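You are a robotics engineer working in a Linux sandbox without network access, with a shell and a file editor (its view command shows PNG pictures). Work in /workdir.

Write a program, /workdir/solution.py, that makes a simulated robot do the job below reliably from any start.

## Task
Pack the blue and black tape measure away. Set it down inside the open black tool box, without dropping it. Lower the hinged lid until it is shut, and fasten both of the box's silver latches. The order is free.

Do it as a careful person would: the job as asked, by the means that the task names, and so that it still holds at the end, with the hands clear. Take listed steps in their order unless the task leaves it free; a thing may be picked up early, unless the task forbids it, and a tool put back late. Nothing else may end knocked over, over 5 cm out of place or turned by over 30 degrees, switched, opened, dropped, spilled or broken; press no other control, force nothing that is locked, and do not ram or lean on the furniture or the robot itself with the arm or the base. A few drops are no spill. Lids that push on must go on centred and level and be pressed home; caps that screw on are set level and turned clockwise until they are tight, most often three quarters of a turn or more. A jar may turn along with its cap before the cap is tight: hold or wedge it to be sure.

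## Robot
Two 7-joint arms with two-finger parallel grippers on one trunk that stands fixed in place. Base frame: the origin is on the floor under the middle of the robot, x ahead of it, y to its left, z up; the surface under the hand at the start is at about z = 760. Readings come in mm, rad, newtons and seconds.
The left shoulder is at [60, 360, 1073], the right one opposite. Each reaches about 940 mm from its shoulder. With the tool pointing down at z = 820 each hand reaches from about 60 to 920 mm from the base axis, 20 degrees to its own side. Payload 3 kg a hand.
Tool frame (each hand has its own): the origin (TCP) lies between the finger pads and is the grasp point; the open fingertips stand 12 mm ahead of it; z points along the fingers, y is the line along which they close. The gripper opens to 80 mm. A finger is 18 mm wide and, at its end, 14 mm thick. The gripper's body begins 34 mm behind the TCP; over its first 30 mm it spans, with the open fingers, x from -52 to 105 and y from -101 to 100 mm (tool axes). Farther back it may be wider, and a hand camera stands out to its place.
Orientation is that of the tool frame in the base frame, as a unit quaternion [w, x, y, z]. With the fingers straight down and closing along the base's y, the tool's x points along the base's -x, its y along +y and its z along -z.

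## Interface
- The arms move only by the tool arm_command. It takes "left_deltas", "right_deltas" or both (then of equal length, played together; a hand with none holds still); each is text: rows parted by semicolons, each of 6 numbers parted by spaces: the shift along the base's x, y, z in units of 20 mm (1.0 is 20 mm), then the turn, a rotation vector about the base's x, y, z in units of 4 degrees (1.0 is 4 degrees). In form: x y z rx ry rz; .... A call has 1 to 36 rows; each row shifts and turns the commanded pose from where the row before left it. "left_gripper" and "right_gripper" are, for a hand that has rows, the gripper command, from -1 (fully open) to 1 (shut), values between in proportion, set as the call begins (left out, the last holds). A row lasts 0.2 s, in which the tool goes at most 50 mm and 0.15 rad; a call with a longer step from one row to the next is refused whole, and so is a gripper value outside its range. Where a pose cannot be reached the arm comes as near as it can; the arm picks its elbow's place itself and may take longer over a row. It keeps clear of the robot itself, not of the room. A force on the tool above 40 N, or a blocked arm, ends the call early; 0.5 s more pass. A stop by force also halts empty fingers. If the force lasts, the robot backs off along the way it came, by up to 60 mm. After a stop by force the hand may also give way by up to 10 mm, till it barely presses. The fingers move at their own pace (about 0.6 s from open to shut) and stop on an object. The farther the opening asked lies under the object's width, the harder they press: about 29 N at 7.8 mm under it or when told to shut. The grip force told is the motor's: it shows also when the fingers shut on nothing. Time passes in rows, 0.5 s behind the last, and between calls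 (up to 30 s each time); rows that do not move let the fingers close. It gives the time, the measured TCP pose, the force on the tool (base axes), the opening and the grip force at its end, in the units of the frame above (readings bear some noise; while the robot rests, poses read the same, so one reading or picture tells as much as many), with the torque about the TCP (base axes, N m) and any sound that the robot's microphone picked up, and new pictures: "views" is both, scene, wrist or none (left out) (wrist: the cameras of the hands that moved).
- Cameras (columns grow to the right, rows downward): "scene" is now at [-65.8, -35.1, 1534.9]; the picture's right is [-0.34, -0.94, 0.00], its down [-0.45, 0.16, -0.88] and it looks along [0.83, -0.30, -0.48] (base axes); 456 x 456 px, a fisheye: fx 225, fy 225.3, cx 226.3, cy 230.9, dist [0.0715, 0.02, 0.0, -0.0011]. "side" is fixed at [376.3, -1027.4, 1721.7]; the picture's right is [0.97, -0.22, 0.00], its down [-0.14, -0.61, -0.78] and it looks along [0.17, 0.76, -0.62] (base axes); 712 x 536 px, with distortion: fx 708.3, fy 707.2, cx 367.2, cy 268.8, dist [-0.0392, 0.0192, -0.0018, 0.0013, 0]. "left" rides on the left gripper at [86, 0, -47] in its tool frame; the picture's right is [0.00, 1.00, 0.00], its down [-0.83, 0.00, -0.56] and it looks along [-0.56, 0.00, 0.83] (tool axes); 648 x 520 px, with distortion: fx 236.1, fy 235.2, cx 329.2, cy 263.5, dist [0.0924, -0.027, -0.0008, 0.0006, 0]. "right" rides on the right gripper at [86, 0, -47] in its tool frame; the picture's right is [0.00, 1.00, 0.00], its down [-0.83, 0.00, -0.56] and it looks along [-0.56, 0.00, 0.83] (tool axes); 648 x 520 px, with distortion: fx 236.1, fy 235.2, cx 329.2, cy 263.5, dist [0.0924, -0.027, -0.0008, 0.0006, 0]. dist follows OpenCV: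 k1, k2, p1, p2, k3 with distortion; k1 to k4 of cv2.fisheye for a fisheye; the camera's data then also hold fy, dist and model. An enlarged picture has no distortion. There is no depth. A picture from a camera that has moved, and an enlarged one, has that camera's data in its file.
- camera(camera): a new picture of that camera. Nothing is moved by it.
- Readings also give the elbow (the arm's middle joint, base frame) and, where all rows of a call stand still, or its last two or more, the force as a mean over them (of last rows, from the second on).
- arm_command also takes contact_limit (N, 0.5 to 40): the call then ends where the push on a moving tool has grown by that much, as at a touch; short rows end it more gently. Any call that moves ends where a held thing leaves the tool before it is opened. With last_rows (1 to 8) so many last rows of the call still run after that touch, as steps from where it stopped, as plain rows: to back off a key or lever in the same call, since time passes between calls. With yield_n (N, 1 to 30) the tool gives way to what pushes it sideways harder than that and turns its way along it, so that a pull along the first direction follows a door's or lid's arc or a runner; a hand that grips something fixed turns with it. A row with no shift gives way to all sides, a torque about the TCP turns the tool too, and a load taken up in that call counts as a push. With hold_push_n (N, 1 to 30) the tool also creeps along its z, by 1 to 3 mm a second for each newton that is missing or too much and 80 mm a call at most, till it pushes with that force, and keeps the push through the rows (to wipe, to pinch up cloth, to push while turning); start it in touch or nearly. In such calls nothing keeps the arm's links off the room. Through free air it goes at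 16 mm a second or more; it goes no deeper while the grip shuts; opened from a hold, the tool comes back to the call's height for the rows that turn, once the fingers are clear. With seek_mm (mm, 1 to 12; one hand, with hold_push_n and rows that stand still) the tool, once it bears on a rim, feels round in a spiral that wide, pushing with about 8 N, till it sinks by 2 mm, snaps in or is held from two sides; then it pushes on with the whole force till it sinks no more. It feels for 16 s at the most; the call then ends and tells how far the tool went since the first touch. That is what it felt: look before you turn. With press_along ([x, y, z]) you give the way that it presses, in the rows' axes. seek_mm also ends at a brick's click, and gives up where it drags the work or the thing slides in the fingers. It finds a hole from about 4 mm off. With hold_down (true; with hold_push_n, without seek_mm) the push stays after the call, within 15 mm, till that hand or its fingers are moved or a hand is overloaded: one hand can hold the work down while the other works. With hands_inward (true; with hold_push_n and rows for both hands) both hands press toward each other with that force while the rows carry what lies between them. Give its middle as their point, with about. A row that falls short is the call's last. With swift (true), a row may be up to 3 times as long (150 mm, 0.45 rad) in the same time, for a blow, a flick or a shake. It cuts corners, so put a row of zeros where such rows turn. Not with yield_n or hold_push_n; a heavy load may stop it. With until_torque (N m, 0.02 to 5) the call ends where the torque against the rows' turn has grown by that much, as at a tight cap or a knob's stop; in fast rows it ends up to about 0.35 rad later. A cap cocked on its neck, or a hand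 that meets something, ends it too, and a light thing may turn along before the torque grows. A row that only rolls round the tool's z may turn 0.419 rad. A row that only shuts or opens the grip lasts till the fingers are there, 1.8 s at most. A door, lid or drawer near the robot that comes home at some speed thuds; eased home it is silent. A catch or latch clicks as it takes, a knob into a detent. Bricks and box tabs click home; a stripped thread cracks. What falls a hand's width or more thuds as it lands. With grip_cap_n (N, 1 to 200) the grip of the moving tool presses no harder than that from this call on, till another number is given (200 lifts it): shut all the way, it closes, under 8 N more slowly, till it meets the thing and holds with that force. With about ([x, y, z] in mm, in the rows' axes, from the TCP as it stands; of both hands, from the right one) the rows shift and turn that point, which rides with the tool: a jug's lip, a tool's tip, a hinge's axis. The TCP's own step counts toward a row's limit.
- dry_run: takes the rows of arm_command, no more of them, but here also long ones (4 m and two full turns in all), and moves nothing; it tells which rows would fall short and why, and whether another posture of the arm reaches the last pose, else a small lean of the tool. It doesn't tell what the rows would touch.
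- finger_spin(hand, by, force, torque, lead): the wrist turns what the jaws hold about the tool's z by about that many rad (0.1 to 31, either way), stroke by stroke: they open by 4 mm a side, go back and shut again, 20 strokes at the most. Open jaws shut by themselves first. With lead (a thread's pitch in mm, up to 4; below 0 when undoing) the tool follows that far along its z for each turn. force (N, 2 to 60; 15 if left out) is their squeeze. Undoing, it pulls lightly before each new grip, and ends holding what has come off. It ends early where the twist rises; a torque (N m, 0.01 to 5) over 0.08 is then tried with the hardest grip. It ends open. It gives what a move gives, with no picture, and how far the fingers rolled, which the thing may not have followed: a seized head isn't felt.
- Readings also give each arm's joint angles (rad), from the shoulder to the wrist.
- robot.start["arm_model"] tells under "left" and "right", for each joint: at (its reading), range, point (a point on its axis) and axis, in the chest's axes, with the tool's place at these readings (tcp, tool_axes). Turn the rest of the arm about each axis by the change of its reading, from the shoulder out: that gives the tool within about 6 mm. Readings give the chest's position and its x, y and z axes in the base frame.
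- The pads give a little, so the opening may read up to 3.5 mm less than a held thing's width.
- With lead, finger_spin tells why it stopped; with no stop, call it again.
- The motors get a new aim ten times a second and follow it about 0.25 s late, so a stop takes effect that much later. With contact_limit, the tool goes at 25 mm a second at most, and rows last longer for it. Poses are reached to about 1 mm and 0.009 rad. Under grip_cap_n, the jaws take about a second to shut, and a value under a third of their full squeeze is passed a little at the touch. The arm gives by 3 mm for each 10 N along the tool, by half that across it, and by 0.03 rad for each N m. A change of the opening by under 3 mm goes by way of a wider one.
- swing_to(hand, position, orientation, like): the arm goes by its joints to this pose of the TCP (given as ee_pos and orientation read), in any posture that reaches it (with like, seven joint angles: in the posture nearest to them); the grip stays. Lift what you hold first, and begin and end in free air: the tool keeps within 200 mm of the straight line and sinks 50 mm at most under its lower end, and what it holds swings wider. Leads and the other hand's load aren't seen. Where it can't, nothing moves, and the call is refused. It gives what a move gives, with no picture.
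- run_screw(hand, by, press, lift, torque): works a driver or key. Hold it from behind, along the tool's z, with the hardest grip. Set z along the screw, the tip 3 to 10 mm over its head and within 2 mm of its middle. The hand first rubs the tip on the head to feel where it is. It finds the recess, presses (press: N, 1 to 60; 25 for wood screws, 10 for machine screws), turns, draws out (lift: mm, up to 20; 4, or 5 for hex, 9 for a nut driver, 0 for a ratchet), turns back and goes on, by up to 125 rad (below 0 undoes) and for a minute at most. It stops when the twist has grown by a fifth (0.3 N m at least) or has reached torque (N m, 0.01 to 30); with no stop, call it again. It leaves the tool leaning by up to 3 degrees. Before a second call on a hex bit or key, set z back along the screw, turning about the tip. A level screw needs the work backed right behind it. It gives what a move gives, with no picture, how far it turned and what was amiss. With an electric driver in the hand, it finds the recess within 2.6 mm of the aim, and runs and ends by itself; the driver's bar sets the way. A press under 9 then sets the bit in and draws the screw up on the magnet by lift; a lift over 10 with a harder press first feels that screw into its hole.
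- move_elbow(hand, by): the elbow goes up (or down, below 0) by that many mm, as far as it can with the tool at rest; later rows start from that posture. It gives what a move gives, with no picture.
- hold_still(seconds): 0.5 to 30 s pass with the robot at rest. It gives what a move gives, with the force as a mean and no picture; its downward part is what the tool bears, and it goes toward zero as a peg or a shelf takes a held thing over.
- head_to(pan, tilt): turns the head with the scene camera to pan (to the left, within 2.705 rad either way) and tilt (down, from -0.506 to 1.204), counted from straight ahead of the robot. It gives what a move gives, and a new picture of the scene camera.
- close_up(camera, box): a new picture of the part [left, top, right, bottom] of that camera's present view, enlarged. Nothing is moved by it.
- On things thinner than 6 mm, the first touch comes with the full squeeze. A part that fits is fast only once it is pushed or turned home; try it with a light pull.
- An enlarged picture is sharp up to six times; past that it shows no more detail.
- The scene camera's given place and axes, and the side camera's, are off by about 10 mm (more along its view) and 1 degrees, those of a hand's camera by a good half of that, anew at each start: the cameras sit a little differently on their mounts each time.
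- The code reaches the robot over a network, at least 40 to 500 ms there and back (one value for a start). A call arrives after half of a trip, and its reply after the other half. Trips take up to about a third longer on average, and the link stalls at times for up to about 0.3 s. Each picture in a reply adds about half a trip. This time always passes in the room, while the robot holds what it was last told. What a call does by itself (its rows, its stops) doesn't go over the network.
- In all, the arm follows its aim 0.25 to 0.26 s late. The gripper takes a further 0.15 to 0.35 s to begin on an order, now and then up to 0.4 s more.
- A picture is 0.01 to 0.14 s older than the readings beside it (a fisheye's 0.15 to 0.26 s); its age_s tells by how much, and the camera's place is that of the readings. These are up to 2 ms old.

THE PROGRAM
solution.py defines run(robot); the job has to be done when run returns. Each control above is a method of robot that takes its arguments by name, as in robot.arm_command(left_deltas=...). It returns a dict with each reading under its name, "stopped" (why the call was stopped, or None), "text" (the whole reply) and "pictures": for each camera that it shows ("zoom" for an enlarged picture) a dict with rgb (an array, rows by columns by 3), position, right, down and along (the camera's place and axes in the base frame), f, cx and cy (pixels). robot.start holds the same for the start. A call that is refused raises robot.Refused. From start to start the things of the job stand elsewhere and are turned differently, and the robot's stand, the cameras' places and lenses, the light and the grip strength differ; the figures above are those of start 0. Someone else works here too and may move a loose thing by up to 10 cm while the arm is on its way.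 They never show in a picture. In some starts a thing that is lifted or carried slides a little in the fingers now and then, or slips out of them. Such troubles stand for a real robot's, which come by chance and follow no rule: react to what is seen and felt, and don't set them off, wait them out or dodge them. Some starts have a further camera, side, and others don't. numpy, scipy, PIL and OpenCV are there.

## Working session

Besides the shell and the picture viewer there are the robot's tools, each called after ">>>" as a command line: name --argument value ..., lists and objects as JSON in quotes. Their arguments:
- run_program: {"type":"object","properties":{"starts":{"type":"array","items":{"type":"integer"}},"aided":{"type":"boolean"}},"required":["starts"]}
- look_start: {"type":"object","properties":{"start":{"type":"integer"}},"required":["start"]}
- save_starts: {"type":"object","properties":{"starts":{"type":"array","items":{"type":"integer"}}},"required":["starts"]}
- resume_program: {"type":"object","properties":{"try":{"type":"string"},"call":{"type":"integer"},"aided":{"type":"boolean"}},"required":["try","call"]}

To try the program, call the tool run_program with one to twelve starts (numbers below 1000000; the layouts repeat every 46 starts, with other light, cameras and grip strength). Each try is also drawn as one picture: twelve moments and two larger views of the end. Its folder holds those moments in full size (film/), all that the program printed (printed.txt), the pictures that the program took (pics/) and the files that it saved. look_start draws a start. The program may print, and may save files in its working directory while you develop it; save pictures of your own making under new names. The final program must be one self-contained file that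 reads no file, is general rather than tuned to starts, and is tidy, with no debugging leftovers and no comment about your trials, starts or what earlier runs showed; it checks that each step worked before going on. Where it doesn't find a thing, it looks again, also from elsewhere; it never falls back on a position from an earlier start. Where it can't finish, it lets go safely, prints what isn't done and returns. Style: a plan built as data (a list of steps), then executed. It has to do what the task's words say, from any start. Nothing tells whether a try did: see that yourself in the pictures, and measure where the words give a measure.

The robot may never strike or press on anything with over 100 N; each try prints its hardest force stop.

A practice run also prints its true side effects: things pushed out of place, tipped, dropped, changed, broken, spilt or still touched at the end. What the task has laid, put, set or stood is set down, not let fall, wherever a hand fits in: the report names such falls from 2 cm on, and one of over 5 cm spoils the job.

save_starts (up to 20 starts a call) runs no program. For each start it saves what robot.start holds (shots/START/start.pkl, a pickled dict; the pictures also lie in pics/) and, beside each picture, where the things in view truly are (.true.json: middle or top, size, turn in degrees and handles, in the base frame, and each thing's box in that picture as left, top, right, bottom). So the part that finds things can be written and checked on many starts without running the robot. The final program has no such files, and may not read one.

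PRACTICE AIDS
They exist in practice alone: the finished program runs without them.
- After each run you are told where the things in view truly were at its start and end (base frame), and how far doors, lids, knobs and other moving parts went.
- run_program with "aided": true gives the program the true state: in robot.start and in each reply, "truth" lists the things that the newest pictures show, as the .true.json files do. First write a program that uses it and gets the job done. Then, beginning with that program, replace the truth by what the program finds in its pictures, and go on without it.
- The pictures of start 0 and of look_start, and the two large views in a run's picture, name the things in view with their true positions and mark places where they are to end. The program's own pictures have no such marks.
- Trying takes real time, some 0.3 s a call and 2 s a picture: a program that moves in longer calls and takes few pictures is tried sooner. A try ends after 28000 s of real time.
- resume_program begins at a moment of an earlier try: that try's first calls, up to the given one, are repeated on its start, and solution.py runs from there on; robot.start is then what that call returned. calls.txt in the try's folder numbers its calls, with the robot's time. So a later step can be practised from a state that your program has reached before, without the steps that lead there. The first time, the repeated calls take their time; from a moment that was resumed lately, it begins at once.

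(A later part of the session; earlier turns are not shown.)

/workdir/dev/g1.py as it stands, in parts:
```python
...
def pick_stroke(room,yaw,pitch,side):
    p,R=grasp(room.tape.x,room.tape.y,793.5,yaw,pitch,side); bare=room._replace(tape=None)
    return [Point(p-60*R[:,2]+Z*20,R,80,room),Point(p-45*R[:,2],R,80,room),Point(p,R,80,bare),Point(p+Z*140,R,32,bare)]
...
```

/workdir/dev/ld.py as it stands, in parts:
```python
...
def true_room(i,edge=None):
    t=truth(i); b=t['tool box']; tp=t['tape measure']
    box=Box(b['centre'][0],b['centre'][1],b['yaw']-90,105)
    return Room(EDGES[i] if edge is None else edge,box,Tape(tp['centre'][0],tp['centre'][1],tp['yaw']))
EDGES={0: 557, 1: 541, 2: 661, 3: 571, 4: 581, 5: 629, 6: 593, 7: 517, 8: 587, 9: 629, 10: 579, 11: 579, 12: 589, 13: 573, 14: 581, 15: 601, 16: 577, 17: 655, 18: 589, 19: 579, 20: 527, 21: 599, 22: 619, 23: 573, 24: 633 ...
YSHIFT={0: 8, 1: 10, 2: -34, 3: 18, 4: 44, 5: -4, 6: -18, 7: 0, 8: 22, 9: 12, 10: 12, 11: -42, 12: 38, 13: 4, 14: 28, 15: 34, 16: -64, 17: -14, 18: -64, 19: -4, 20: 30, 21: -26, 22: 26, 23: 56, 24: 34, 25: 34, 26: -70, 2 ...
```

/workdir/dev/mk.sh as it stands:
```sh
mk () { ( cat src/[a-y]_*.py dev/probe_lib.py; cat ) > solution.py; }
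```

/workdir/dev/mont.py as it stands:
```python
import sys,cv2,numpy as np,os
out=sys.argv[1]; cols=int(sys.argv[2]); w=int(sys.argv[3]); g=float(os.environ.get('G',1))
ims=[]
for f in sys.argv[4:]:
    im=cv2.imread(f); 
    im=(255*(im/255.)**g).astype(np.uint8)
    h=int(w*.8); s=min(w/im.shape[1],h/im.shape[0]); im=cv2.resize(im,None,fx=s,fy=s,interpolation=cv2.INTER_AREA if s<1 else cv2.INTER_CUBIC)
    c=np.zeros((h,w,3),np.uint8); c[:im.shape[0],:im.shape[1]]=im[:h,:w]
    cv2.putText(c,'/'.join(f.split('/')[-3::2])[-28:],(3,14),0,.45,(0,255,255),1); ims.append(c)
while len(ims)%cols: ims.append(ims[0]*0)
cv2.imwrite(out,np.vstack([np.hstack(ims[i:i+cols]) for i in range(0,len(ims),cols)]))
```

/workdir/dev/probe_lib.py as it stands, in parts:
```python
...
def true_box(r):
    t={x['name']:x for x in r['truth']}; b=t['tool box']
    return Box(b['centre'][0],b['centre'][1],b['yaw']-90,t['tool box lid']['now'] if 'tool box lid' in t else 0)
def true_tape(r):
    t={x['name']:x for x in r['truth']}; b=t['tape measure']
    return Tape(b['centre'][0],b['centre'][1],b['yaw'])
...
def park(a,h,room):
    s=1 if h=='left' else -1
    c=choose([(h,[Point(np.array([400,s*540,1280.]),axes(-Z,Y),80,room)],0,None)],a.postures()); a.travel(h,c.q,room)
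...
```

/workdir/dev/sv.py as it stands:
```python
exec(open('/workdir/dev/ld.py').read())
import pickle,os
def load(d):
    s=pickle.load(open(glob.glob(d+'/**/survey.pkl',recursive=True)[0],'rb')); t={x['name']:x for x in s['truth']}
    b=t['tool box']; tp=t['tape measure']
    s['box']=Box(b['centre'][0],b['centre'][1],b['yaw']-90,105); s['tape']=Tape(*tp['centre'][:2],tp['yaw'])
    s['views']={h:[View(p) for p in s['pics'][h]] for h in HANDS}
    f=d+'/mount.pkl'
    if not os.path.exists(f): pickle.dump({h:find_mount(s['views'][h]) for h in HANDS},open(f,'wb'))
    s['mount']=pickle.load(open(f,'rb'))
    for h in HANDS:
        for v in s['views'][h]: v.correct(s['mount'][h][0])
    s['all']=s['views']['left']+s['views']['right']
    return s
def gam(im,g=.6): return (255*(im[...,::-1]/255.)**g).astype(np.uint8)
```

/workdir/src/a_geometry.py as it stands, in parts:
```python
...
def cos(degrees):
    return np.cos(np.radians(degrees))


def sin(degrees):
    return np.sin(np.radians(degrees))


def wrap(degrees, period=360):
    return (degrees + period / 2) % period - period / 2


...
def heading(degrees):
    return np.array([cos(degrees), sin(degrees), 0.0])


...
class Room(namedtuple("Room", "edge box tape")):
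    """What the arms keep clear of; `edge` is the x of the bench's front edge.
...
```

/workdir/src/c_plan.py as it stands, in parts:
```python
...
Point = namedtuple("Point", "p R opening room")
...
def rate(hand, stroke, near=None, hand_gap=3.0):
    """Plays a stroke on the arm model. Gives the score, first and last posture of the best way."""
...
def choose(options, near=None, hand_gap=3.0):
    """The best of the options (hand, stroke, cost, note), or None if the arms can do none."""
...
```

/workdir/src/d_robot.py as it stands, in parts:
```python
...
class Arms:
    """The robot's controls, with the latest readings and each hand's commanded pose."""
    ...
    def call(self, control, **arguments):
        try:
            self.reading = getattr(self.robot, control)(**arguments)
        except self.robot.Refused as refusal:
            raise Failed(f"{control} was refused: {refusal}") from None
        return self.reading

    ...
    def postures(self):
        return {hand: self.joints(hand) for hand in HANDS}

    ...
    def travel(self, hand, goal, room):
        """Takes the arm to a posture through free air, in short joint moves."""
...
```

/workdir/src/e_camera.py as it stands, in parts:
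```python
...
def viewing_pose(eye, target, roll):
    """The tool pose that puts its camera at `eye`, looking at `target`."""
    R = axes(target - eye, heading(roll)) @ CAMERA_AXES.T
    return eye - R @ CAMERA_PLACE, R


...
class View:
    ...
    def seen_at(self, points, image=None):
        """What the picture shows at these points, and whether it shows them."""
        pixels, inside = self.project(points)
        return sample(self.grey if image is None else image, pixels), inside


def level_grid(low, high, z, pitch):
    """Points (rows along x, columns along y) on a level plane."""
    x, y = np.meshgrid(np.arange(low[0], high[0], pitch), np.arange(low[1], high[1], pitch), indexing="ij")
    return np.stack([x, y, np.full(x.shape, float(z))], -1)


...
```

View /workdir/dev/out/m.png

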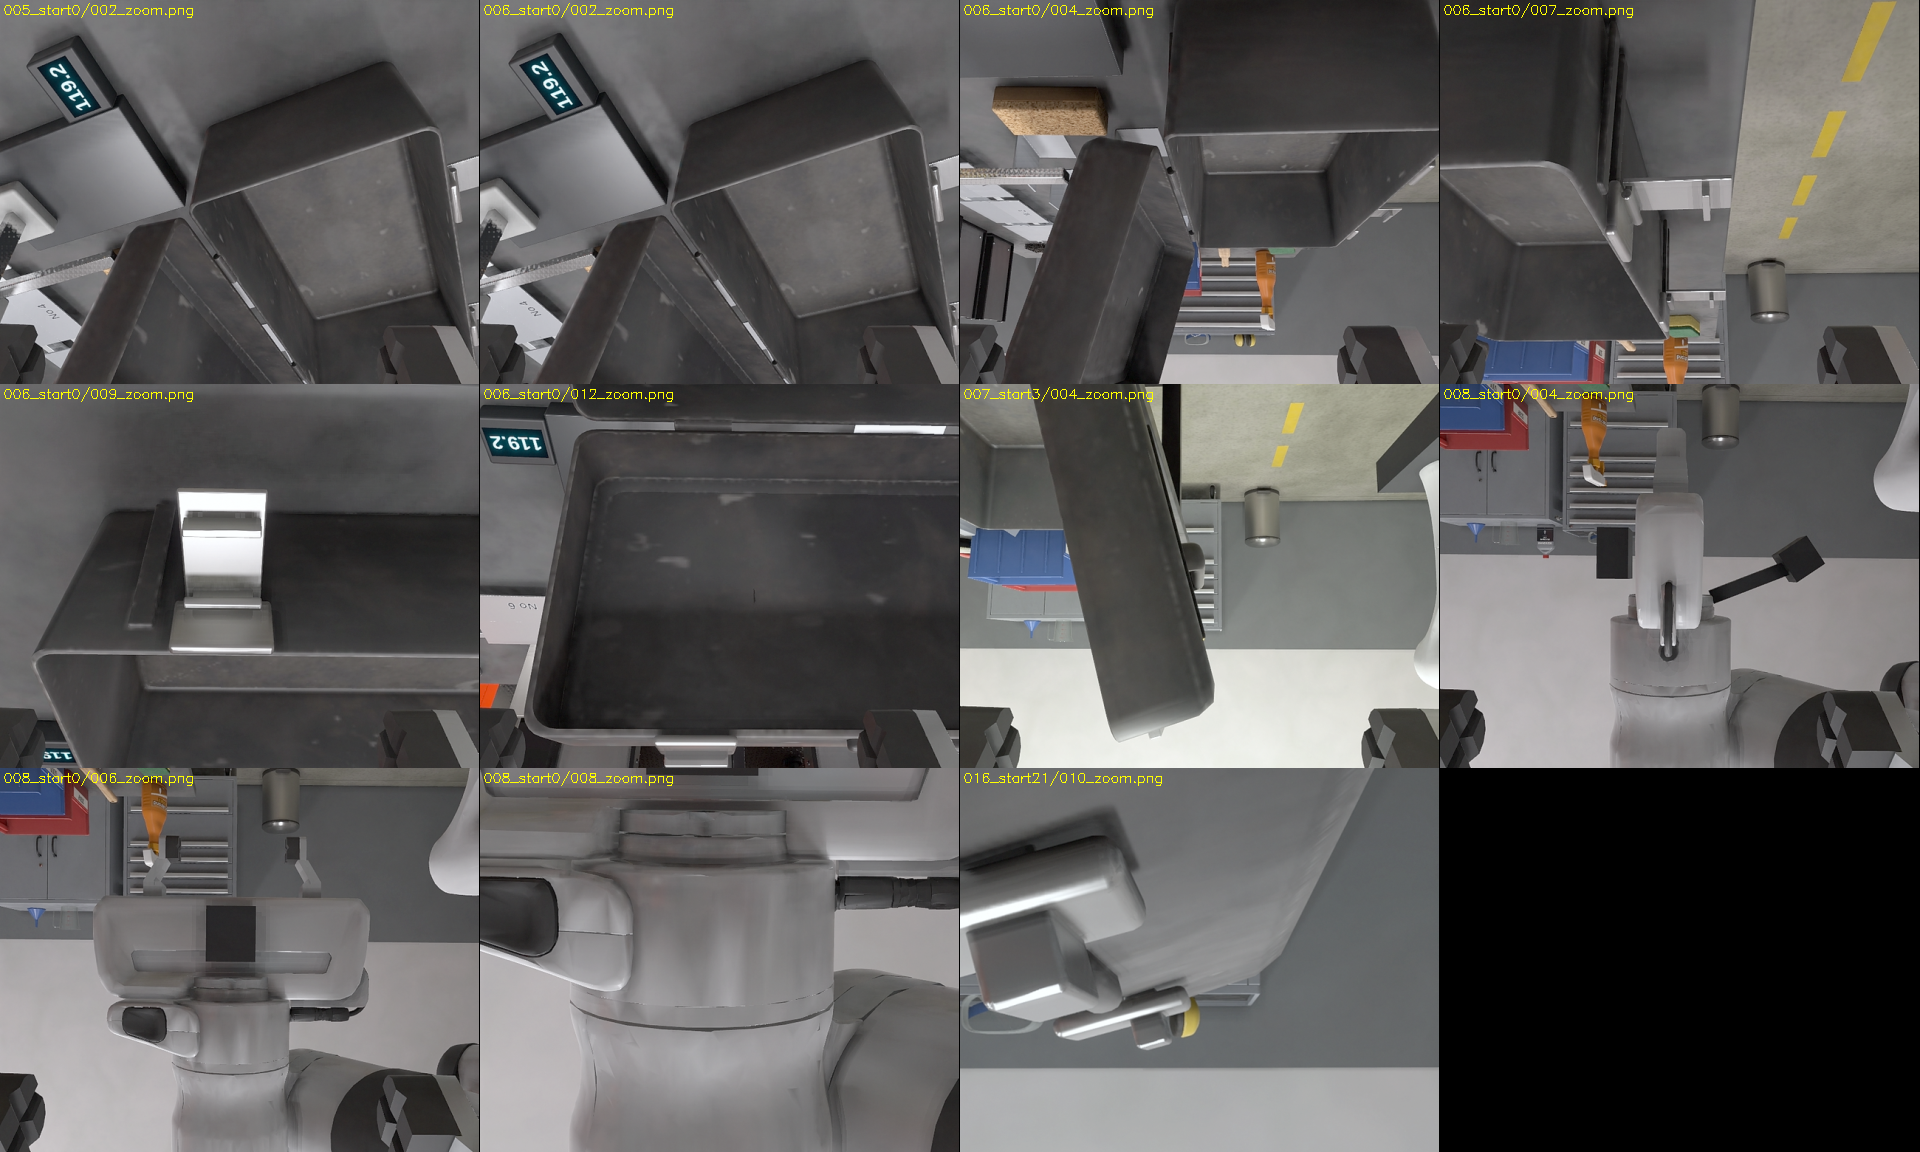

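```bash
cd /workdir; cat > /tmp/a.py <<'E'
exec(open('/workdir/dev/g1.py').read().split("if __name__")[0])
for i in range(46):
    r=true_room(i); b=r.box; t=r.tape
    best={}
    for skew in (0,15,-15,30,-30,45,-45):
        n=0;bs=0
        for pitch,side,f in product((0,15,30,45,60),(1,-1),(0,180)):
            x=rate('right',pick_stroke(r,t.yaw+f+skew,pitch,side))
            if x: n+=1; bs=max(bs,x[0])
        best[skew]=(n,round(bs))
        if skew==0 and n>=3: break
    print(i,'A' if abs(b.facing)<90 else 'F',r.edge,(b.x,b.y,wrap(b.facing,180)),tuple(t),best if len(best)>1 else best[0])
E
python3 /tmp/a.py | sed 's/np.float64//g; s/\.0//g'
```

```text
0 F 557 (749, 85, 2) (712, -370, 82) (14, 162)
1 A 541 (677, 40, -9) (719, -470, 123) (14, 162)
2 F 661 (778, 229, -8) (720, -38, -14) {0: (0, 0), 15: (0, 0), -15: (0, 0), 30: (0, 0), -30: (2, 98), 45: (6, 146), -45: (4, 152)}
3 A 571 (703, 10, -2) (769, -256, 41) (4, 155)
4 F 581 (692, 156, 9) (655, -432, -98) (15, 162)
5 F 629 (714, 65, -2) (862, -316, 55) (6, 161)
6 F 593 (686, -143, 19) (712, -553, -135) (14, 162)
7 A 517 (604, 0, 2) (570, -366, -71) (13, 162)
8 F 587 (761, 118, -3) (645, -423, -49) (16, 162)
9 F 629 (750, 50, 0) (666, -458, 16) (16, 162)
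10 A 579 (685, 157, 13) (812, -381, -99) (14, 151)
11 F 579 (700, 0, 0) (733, -367, 144) (11, 162)
12 A 589 (736, 198, -10) (674, -281, -26) (15, 162)
13 F 573 (684, 64, 18) (612, -266, -140) (16, 160)
14 A 581 (696, 233, 8) (751, -374, -18) (12, 162)
15 A 601 (705, 173, -2) (690, -278, -117) (15, 161)
16 F 577 (690, 114, -10) (605, -148, -159) {0: (2, 129), 15: (8, 155), -15: (0, 0), 30: (9, 156), -30: (0, 0), 45: (8, 158), -45: (0, 0)}
17 F 655 (740, 19, -1) (860, -278, 143) {0: (0, 0), 15: (0, 0), -15: (0, 0), 30: (0, 0), -30: (0, 0), 45: (0, 0), -45: (0, 0)}
18 A 589 (742, 37, -7) (630, -309, 123) (12, 162)
19 F 579 (706, 93, 4) (741, -340, 104) (15, 162)
20 F 527 (614, 155, 8) (753, -268, 59) (12, 162)
21 A 599 (753, 239, 1) (745, -411, 77) (16, 162)
22 F 619 (781, 43, -3) (716, -293, 123) (13, 162)
23 A 573 (711, 110, -1) (720, -348, -124) (14, 162)
24 F 633 (768, 151, 12) (778, -145, -101) (9, 162)
25 F 621 (803, 289, -5) (739, -137, 180) (12, 161)
26 A 573 (674, 229, 13) (677, -560, 175) (14, 162)
27 A 569 (681, 156, -5) (687, -174, 78) (12, 161)
28 A 581 (737, 204, 0) (783, -402, -15) (10, 162)
29 A 587 (678, -50, 7) (615, -447, 87) (11, 161)
30 A 599 (718, 235, 4) (725, -493, 89) (16, 162)
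31 A 577 (661, 52, 7) (807, -422, -74) (12, 158)
32 F 591 (725, 178, -13) (778, -197, -122) (12, 162)
33 A 581 (681, 103, -9) (819, -374, -174) (10, 162)
34 F 577 (700, 50, 0) (661, -205, -123) (5, 155)
35 F 577 (650, -3, 1) (741, -254, -15) {0: (0, 0), 15: (0, 0), -15: (0, 0), 30: (0, 0), -30: (0, 0), 45: (0, 0), -45: (3, 152)}
36 F 587 (657, 191, -2) (734, -443, -74) (15, 162)
37 F 643 (790, 52, -3) (757, -268, 53) (12, 162)
38 A 619 (726, -45, -10) (741, -437, 41) (13, 162)
39 F 617 (726, -3, -13) (852, -258, -175) {0: (0, 0), 15: (0, 0), -15: (0, 0), 30: (0, 0), -30: (0, 0), 45: (1, 133), -45: (0, 0)}
40 A 581 (706, 204, 3) (763, -287, 72) (13, 162)
41 A 581 (698, 97, -21) (766, -246, -89) (13, 162)
42 F 645 (777, 37, -5) (851, -325, -128) (8, 161)
43 F 617 (718, 35, 9) (783, -263, 152) (6, 152)
44 A 579 (682, -136, -14) (738, -496, 174) (11, 162)
45 F 581 (705, -37, -5) (819, -395, -107) (12, 147)
```

```bash
cd /workdir; . dev/mk.sh; mk <<'E'
import pickle
def run(robot):
    a=Arms(robot); room=Room(557,true_box(robot.start),true_tape(robot.start)); h='right'
    park(a,'left',room); t=room.tape; c=np.array([t.x,t.y,793.]); pics=[]
    for d,el in ((t.yaw+90,35),(t.yaw+180,40),(t.yaw+225,50),(t.yaw-90,55),(t.yaw+90,88),(t.yaw,60)):
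        eye=c+260*(heading(d)*cos(el)+Z*sin(el))
        ch=choose([(h,[Point(*viewing_pose(eye,c,r),80,room)],0,r) for r in range(0,360,30)],a.postures(),15)
        if not ch: print('no',d); continue
        a.travel(h,ch.q,room); a.call('hold_still',seconds=.5)
        pics.append(robot.close_up(camera=h,box=[329-60,263-50,329+60,263+50])['pictures']['zoom'])
    pickle.dump(pics,open('z.pkl','wb')); print(pics[0]['rgb'].shape,pics[0].keys())
E
```

```text
(no output)
```

>>> run_program --starts '[0]' --aided true

```text
start 0: the program ran to its end; ended at 33 s after 28 calls; force stops 0; side effects: none; picture: runs/022_start0/film.png
truly, at the start (base frame, mm): tape measure middle [712.0, -370.0, 793.0], turned 82.0 degrees; tool box middle [749.0, 85.0, 821.0], turned -88.0 degrees; tool box lid middle [924.0, 90.0, 978.0], turned to 105.0 degrees (shut 0.0, open 105.0); left tool box latch middle [611.0, 194.0, 855.0], turned to 90.0 degrees (shut 0.0, open 90.0); right tool box latch middle [617.0, -30.0, 855.0], turned to 90.0 degrees (shut 0.0, open 90.0)
truly, at the end (base frame, mm): tape measure middle [712.0, -370.0, 793.0], turned 82.0 degrees; tool box middle [749.0, 85.0, 821.0], turned -88.0 degrees; tool box lid middle [924.0, 90.0, 978.0], turned to 105.0 degrees (shut 0.0, open 105.0); left tool box latch middle [611.0, 194.0, 855.0], turned to 90.0 degrees (shut 0.0, open 90.0); right tool box latch middle [617.0, -30.0, 855.0], turned to 90.0 degrees (shut 0.0, open 90.0); parts scale tare button middle [894.0, -455.0, 779.0], slid to -0.0 (shut 0.0, open 2.0); parts scale middle [980.0, -400.0, 769.0], turned -90.0 degrees; bend key middle [895.0, -600.0, 843.0], slid to -0.0 (shut 0.0, open 5.0); control switch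 middle [982.0, -601.0, 847.0], turned to 45.0 degrees (shut -45.0, open 45.0); gauge slider middle [1057.0, -104.0, 919.0], slid to 0.8 (shut 0.0, open 98.0); height gauge middle [1008.0, -133.0, 858.0], turned -90.0 degrees
truly, parts that move: tool box lid turns from 0 (shut) to 105 (open) degrees: 105 at the start, 105 to 105 on the way, 105 at the end; left tool box latch turns from 0 (shut) to 90 (open) degrees: 90 at the start, 90 to 90 on the way, 90 at the end; right tool box latch turns from 0 (shut) to 90 (open) degrees: 90 at the start, 90 to 90 on the way, 90 at the end; parts scale tare button slides from 0 (shut) to 2 (open) mm: -0 at the start, -0 to -0 on the way, -0 at the end; bend key slides from 0 (shut) to 5 (open) mm: -0 at the start, -0 to -0 on the way, -0 at the end; belt run key slides from 0 (shut) to 5 (open) mm: -0 at the start, -0 to -0 on the way, -0 at the end; control switch turns from -45 (shut) to 45 (open) degrees: 45 at the start, 45 to 45 on the way, 45 at the end; belt stop key slides from 0 (shut) to 5 (open) mm: -0 at the start, -0 to -0 on the way, -0 at the end
(520, 648, 3) dict_keys(['position', 'right', 'down', 'along', 'f', 'cx', 'cy', 'age_s', 'rgb'])
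```

```bash
cd /workdir; G=.7 python3 dev/mont.py dev/out/m.png 3 520 runs/022_start0/pics/*zoom.png
```

```text
(no output)
```

View /workdir/dev/out/m.png

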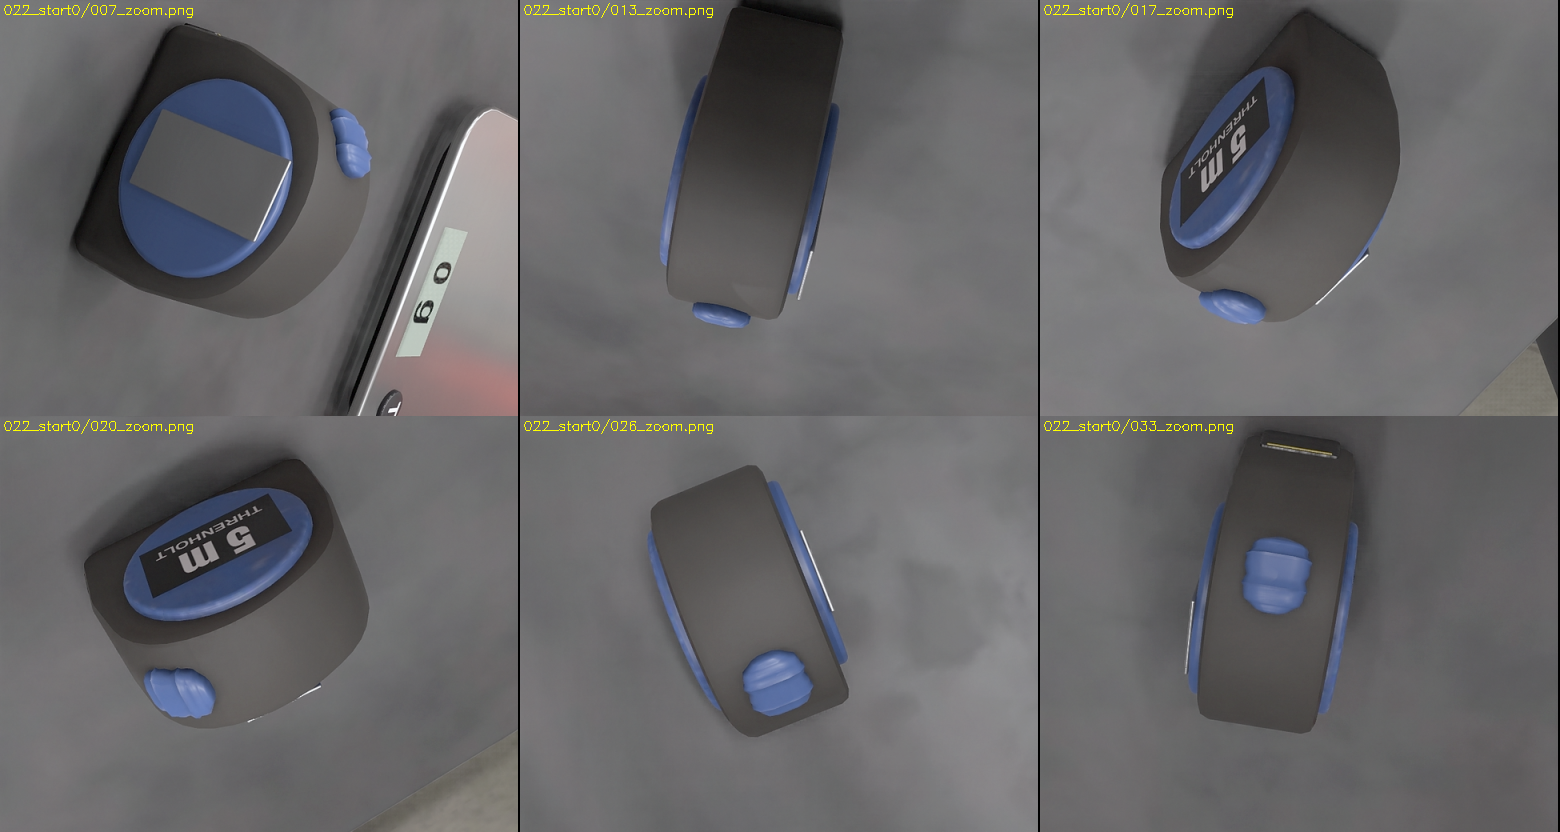

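```bash
cd /workdir; cat > /tmp/a.py <<'E'
exec(open('/workdir/dev/sv.py').read())
out=[]
for n,z in ((62,762),(62,845),(81,762)):
    s=load('runs/021_start%d'%n); e=EDGES[n%46]
    g=level_grid((e-40,-1000),(e+560,900),z,1.0); acc=[]
    for v in s['all']:
        im,ins=v.seen_at(g,v.rgb); im=im.astype(float); im[~ins]=np.nan; acc.append(im)
    m=np.nan_to_num(np.nanmedian(acc,0)).astype(np.uint8); m=np.ascontiguousarray(gam(m,.8)[::-1,::-1])
    for d in range(0,560,100): cv2.line(m,(0,559-d),(1900,559-d),(0,255,255),1)
    for y in range(-1000,900,100): cv2.line(m,(899-y,540),(899-y,600),(0,255,255),1); cv2.putText(m,str(y),(899-y,590),0,.45,(0,255,255),1)
    out.append(m); print(n,e,YSHIFT[n%46])
cv2.imwrite('dev/out/m.png',np.vstack(out))
E
python3 /tmp/a.py 2>/dev/null
```

```text
62 577 -64
62 577 -64
81 577 80
```

View /workdir/dev/out/m.png

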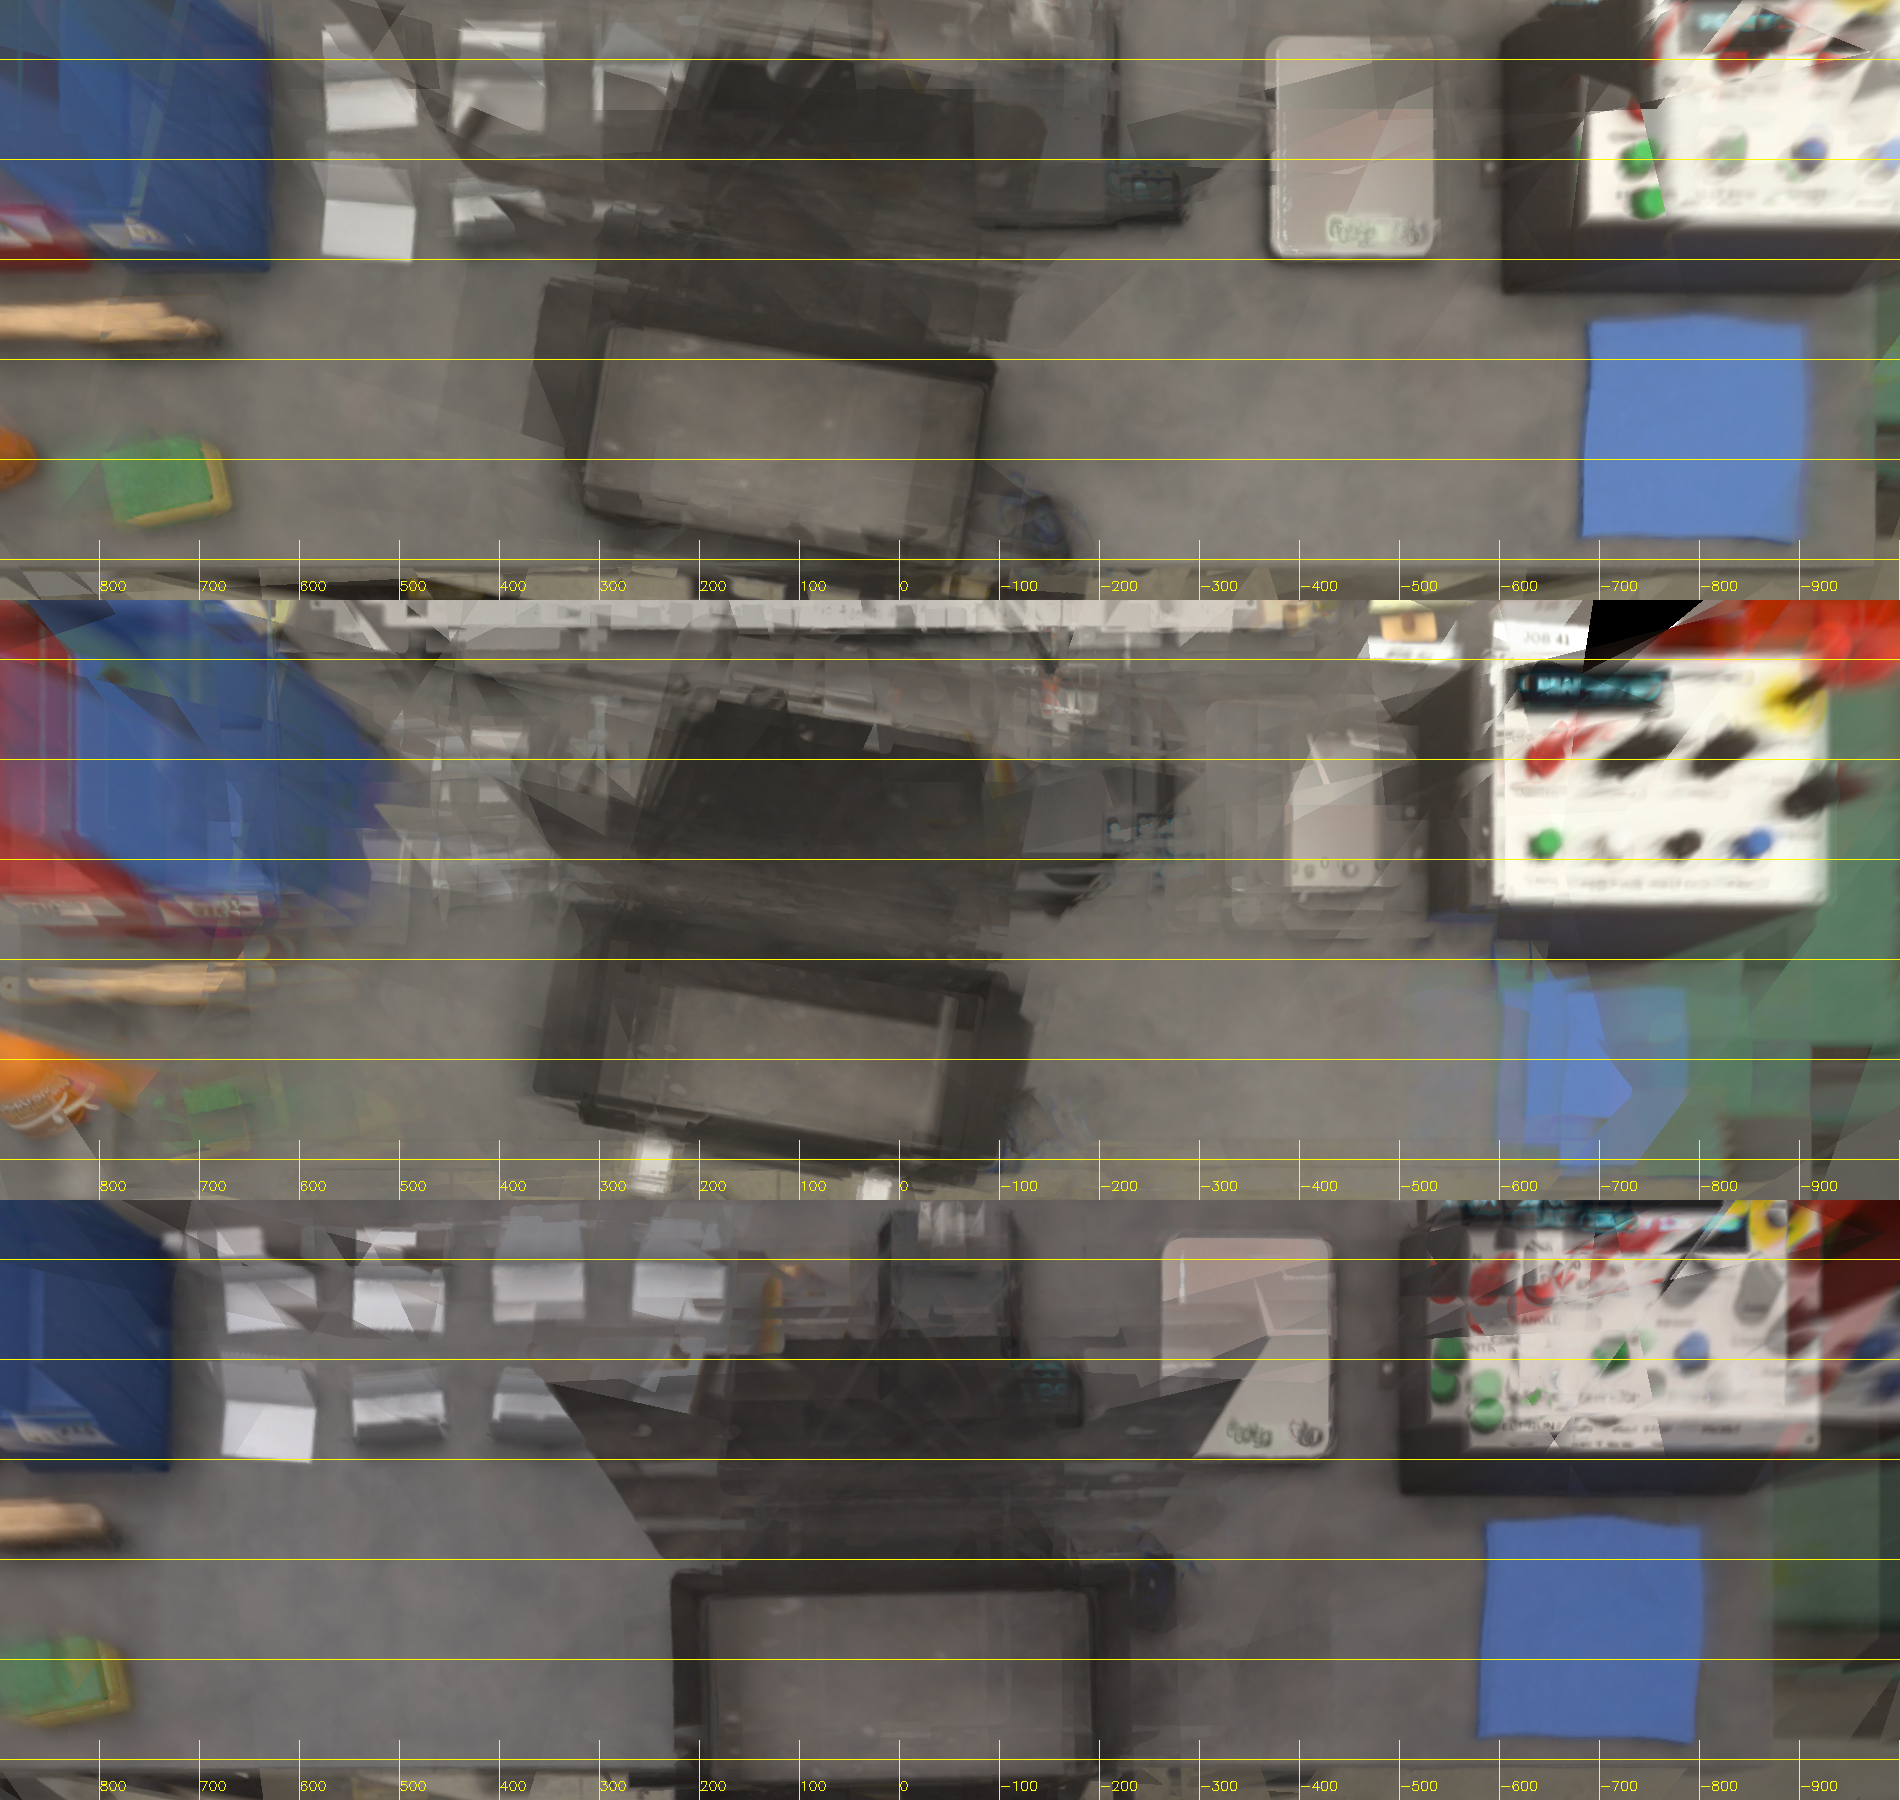

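```bash
cd /workdir; for r in 018_start28 020_start28; do echo "## $r"; sed -n '/^def run/,$p' runs/$r/solution.py; cut -c1-230 runs/$r/printed.txt | tail -32; done
```

```text
## 018_start28
def run(robot):
    a=Arms(robot); box=true_box(robot.start); room=Room(581,box,true_tape(robot.start))
    park(a,'left',room); park(a,'right',room)
    c=choose(o for o in fork_options(room,105,[(180,200),(180,-200)]) if o[3][4]==0 and o[3][2]==0); print(c.hand,c.note,c.q); h=c.hand
    a.travel(h,c.q,room); say(a,h,'entry')
    a.move(h,c.stroke[1:2],contact_limit=8,views='both'); say(a,h,'in')
    a.move(h,c.stroke[2:8],step=15,views='both'); say(a,h,'mid')
    a.move(h,c.stroke[8:-1],step=12,views='both'); say(a,h,'low')
    out=box.v*np.sign(c.note[0][0][1])
    for k in range(5):
        p,R=a.aim[h]
        a.move(h,[(p+out*4,R)],step=.8,hold_push_n=4,press_along=[0,0,-1],views='both'); a.aim[h]=a.pose(h); say(a,h,'wedge')
        p,R=a.pose(h); print('   tip',box.local(p+12*R[:,2]-40*R[:,1]*np.sign(R[2,1])))
    print(a.reading['text'])
    p,R=a.pose(h); a.move(h,[(p+out*50,R)],views='both'); say(a,h,'out')
wedge t 37.5 err [0. 0. 0.] 0.0 F [1.1, 3.7, 5.6] T [0.14, -0.02, 0.02] open 78.2  box=[737.0, 204.0, 821.0]/90.0/0 lid=5.3 L=90.0 R=90.0 tape=[783.0, -402.0, 793.0]/-15.0/1 
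   tip [  73.71 -188.25  895.62]
wedge t 39.7 err [0. 0. 0.] 0.0 F [1.3, 6.0, 4.4] T [0.26, 0.02, -0.02] open 78.3  box=[737.0, 203.0, 821.0]/90.0/0 lid=5.3 L=90.0 R=90.0 tape=[783.0, -402.0, 793.0]/-15.0/1 
   tip [  73.02 -189.96  895.58]
wedge t 41.9 err [0. 0. 0.] 0.0 F [-0.3, 7.0, 4.1] T [0.33, 0.07, -0.05] open 78.3  box=[737.0, 200.0, 821.0]/90.0/0 lid=5.3 L=90.0 R=90.0 tape=[783.0, -402.0, 793.0]/-15.0/1 
   tip [  72.12 -193.69  895.97]
wedge t 44.0 err [0. 0. 0.] 0.0 F [-0.7, 6.9, 4.5] T [0.35, 0.09, -0.04] open 78.3  box=[738.0, 197.0, 821.0]/90.0/0 lid=5.3 L=90.0 R=90.0 tape=[783.0, -402.0, 793.0]/-15.0/1 
   tip [  72.01 -197.39  896.17]
wedge t 46.3 err [0. 0. 0.] 0.0 F [-1.2, 7.0, 3.2] T [0.34, 0.09, -0.06] open 78.3  box=[738.0, 194.0, 821.0]/90.0/0 lid=5.3 L=90.0 R=90.0 tape=[783.0, -402.0, 793.0]/-15.0/1 
   tip [  72.11 -200.79  896.37]
time_s: 46.3
left_ee_pos: [400.4, 539.6, 1279.9]
left_orientation: [-0.001, 0.002, 1.0, 0.0]
left_wrist_force: [-0.1, 0.7, 0.9]
left_ft_torque: [0.0, 0.0, 0.01]
left_opening: 80.0
left_grip_force: 0.1
left_joint angles: [0.154, -0.588, -0.436, 2.033, -0.237, 1.651, -0.239]
left_elbow: [-43.5, 411.7, 1376.9]
right_ee_pos: [804.1, 6.5, 937.7]
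right_orientation: [0.049, -0.035, 0.824, 0.564]
right_wrist_force: [-1.2, 7.0, 3.2]
right_ft_torque: [0.34, 0.09, -0.06]
right_opening: 78.3
right_grip_force: 0.0
right_joint angles: [-0.086, 1.11, 0.658, 1.138, 0.819, 0.857, -0.449]
right_elbow: [372.5, -335.2, 1156.0]
right joints allow a turn about the tool's z of: [2.618, -3.665]
chest position: [-0.3, 0.3, 1072.9]
chest axes: [[1.0, 0.0, 0.0001], [0.0, 1.0, -0.0002], [-0.0001, 0.0002, 1.0]]
head pan, tilt: [-0.024, 0.92]
out t 47.8 err [ 1.5 -2.8 -0.3] 0.4 F [0.5, 5.8, 7.0] T [0.31, 0.07, -0.11] open 77.8  box=[745.0, 144.0, 821.0]/88.0/0 lid=5.3 L=90.0 R=90.0 tape=[783.0, -402.0, 793.0]/-15.0/1 
## 020_start28
def run(robot):
    a=Arms(robot); box=Box(737,204,0,0); room=Room(581,box,Tape(783,-402,-15)); h='right'
    p,R=a.aim[h]; a.move(h,[(p-box.v*40+Z*60,R)]); park(a,h,room)
    h='left'
    def hp(b,side,up=0): return b.point((0,0,958+up)),rolled(axes(-Z,b.u),side)
    b1=box._replace(x=660); opts=[]
    for side in (1,-1):
        st=[Point(*hp(box,side,60),80,room),Point(*hp(box,side),None,room)]
        for f in range(0,181,15):
            b=b1._replace(facing=-f); st.append(Point(*hp(b,side),None,room._replace(box=b)))
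        opts.append((h,st,0,side))
    c=choose(opts); print(c.note,c.q,c.end)
    a.travel(h,c.q,room); a.move(h,c.stroke[1:2],contact_limit=6,views='both'); say(a,h,'down')
    a.grip(h,0); say(a,h,'grip')
    a.move(h,c.stroke[2:3],step=10,views='both'); say(a,h,'drag')
    for k in range(3,7):
        a.move(h,c.stroke[k:k+1],angle=3,views='both'); say(a,h,'turn %d'%(15*k-30))
(-1, (24, 60, np.float64(0.08))) [-0.19  0.56  0.53  1.5  -0.3   1.17  1.96] [-0.69  0.63  1.08  1.88 -0.65  1.03 -0.91]
down t 81.7 err [-0.3  0.8 -1.8] 0.2 F [0.3, 0.3, -1.2] T [-0.04, -0.03, 0.02] open 80.0  box=[737.0, 204.0, 821.0]/90.0/0 lid=-0.0 L=90.0 R=90.0 tape=[783.0, -402.0, 793.0]/-15.0/1 
grip t 83.9 err [-0.2  0.7 -1.5] 0.3 F [1.0, -0.2, 1.0] T [0.05, 0.04, 0.1] open 21.9  box=[737.0, 204.0, 821.0]/90.0/0 lid=-0.0 L=90.0 R=90.0 tape=[783.0, -402.0, 793.0]/-15.0/1 
drag t 86.3 err [ 1.6  1.  -1.9] 0.4 F [3.7, -1.0, 0.2] T [0.01, -0.29, 0.07] open 21.9  box=[662.0, 204.0, 821.0]/90.0/0 lid=-0.0 L=90.0 R=90.0 tape=[783.0, -402.0, 793.0]/-15.0/1 
turn 15 t 88.5 err [-0.3  0.2 -1.7] 0.5 F [0.3, -1.5, -2.0] T [0.21, 0.09, 0.4] open 24.7  box=[660.0, 203.0, 821.0]/84.0/0 lid=0.0 L=90.0 R=90.0 tape=[783.0, -402.0, 793.0]/-15.0/1 
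turn 30 t 90.7 err [ 0.2  0.1 -1.5] 0.5 F [0.1, -0.7, -3.1] T [-0.02, 0.01, 0.37] open 25.0  box=[660.0, 203.0, 821.0]/70.0/0 lid=0.1 L=90.0 R=90.0 tape=[783.0, -402.0, 793.0]/-15.0/1 
turn 45 t 93.0 err [ 0.2 -0.6 -1.9] 0.7 F [0.6, -1.3, -0.7] T [-0.03, -0.02, 0.3] open 24.9  box=[660.0, 203.0, 821.0]/56.0/0 lid=-0.0 L=90.0 R=90.0 tape=[783.0, -402.0, 793.0]/-15.0/1 
turn 60 t 95.2 err [ 0.3  0.4 -1.6] 0.6 F [-0.6, 0.3, -3.2] T [0.03, 0.04, 0.29] open 25.5  box=[660.0, 204.0, 821.0]/42.0/0 lid=0.1 L=90.0 R=90.0 tape=[783.0, -402.0, 793.0]/-15.0/1 
```

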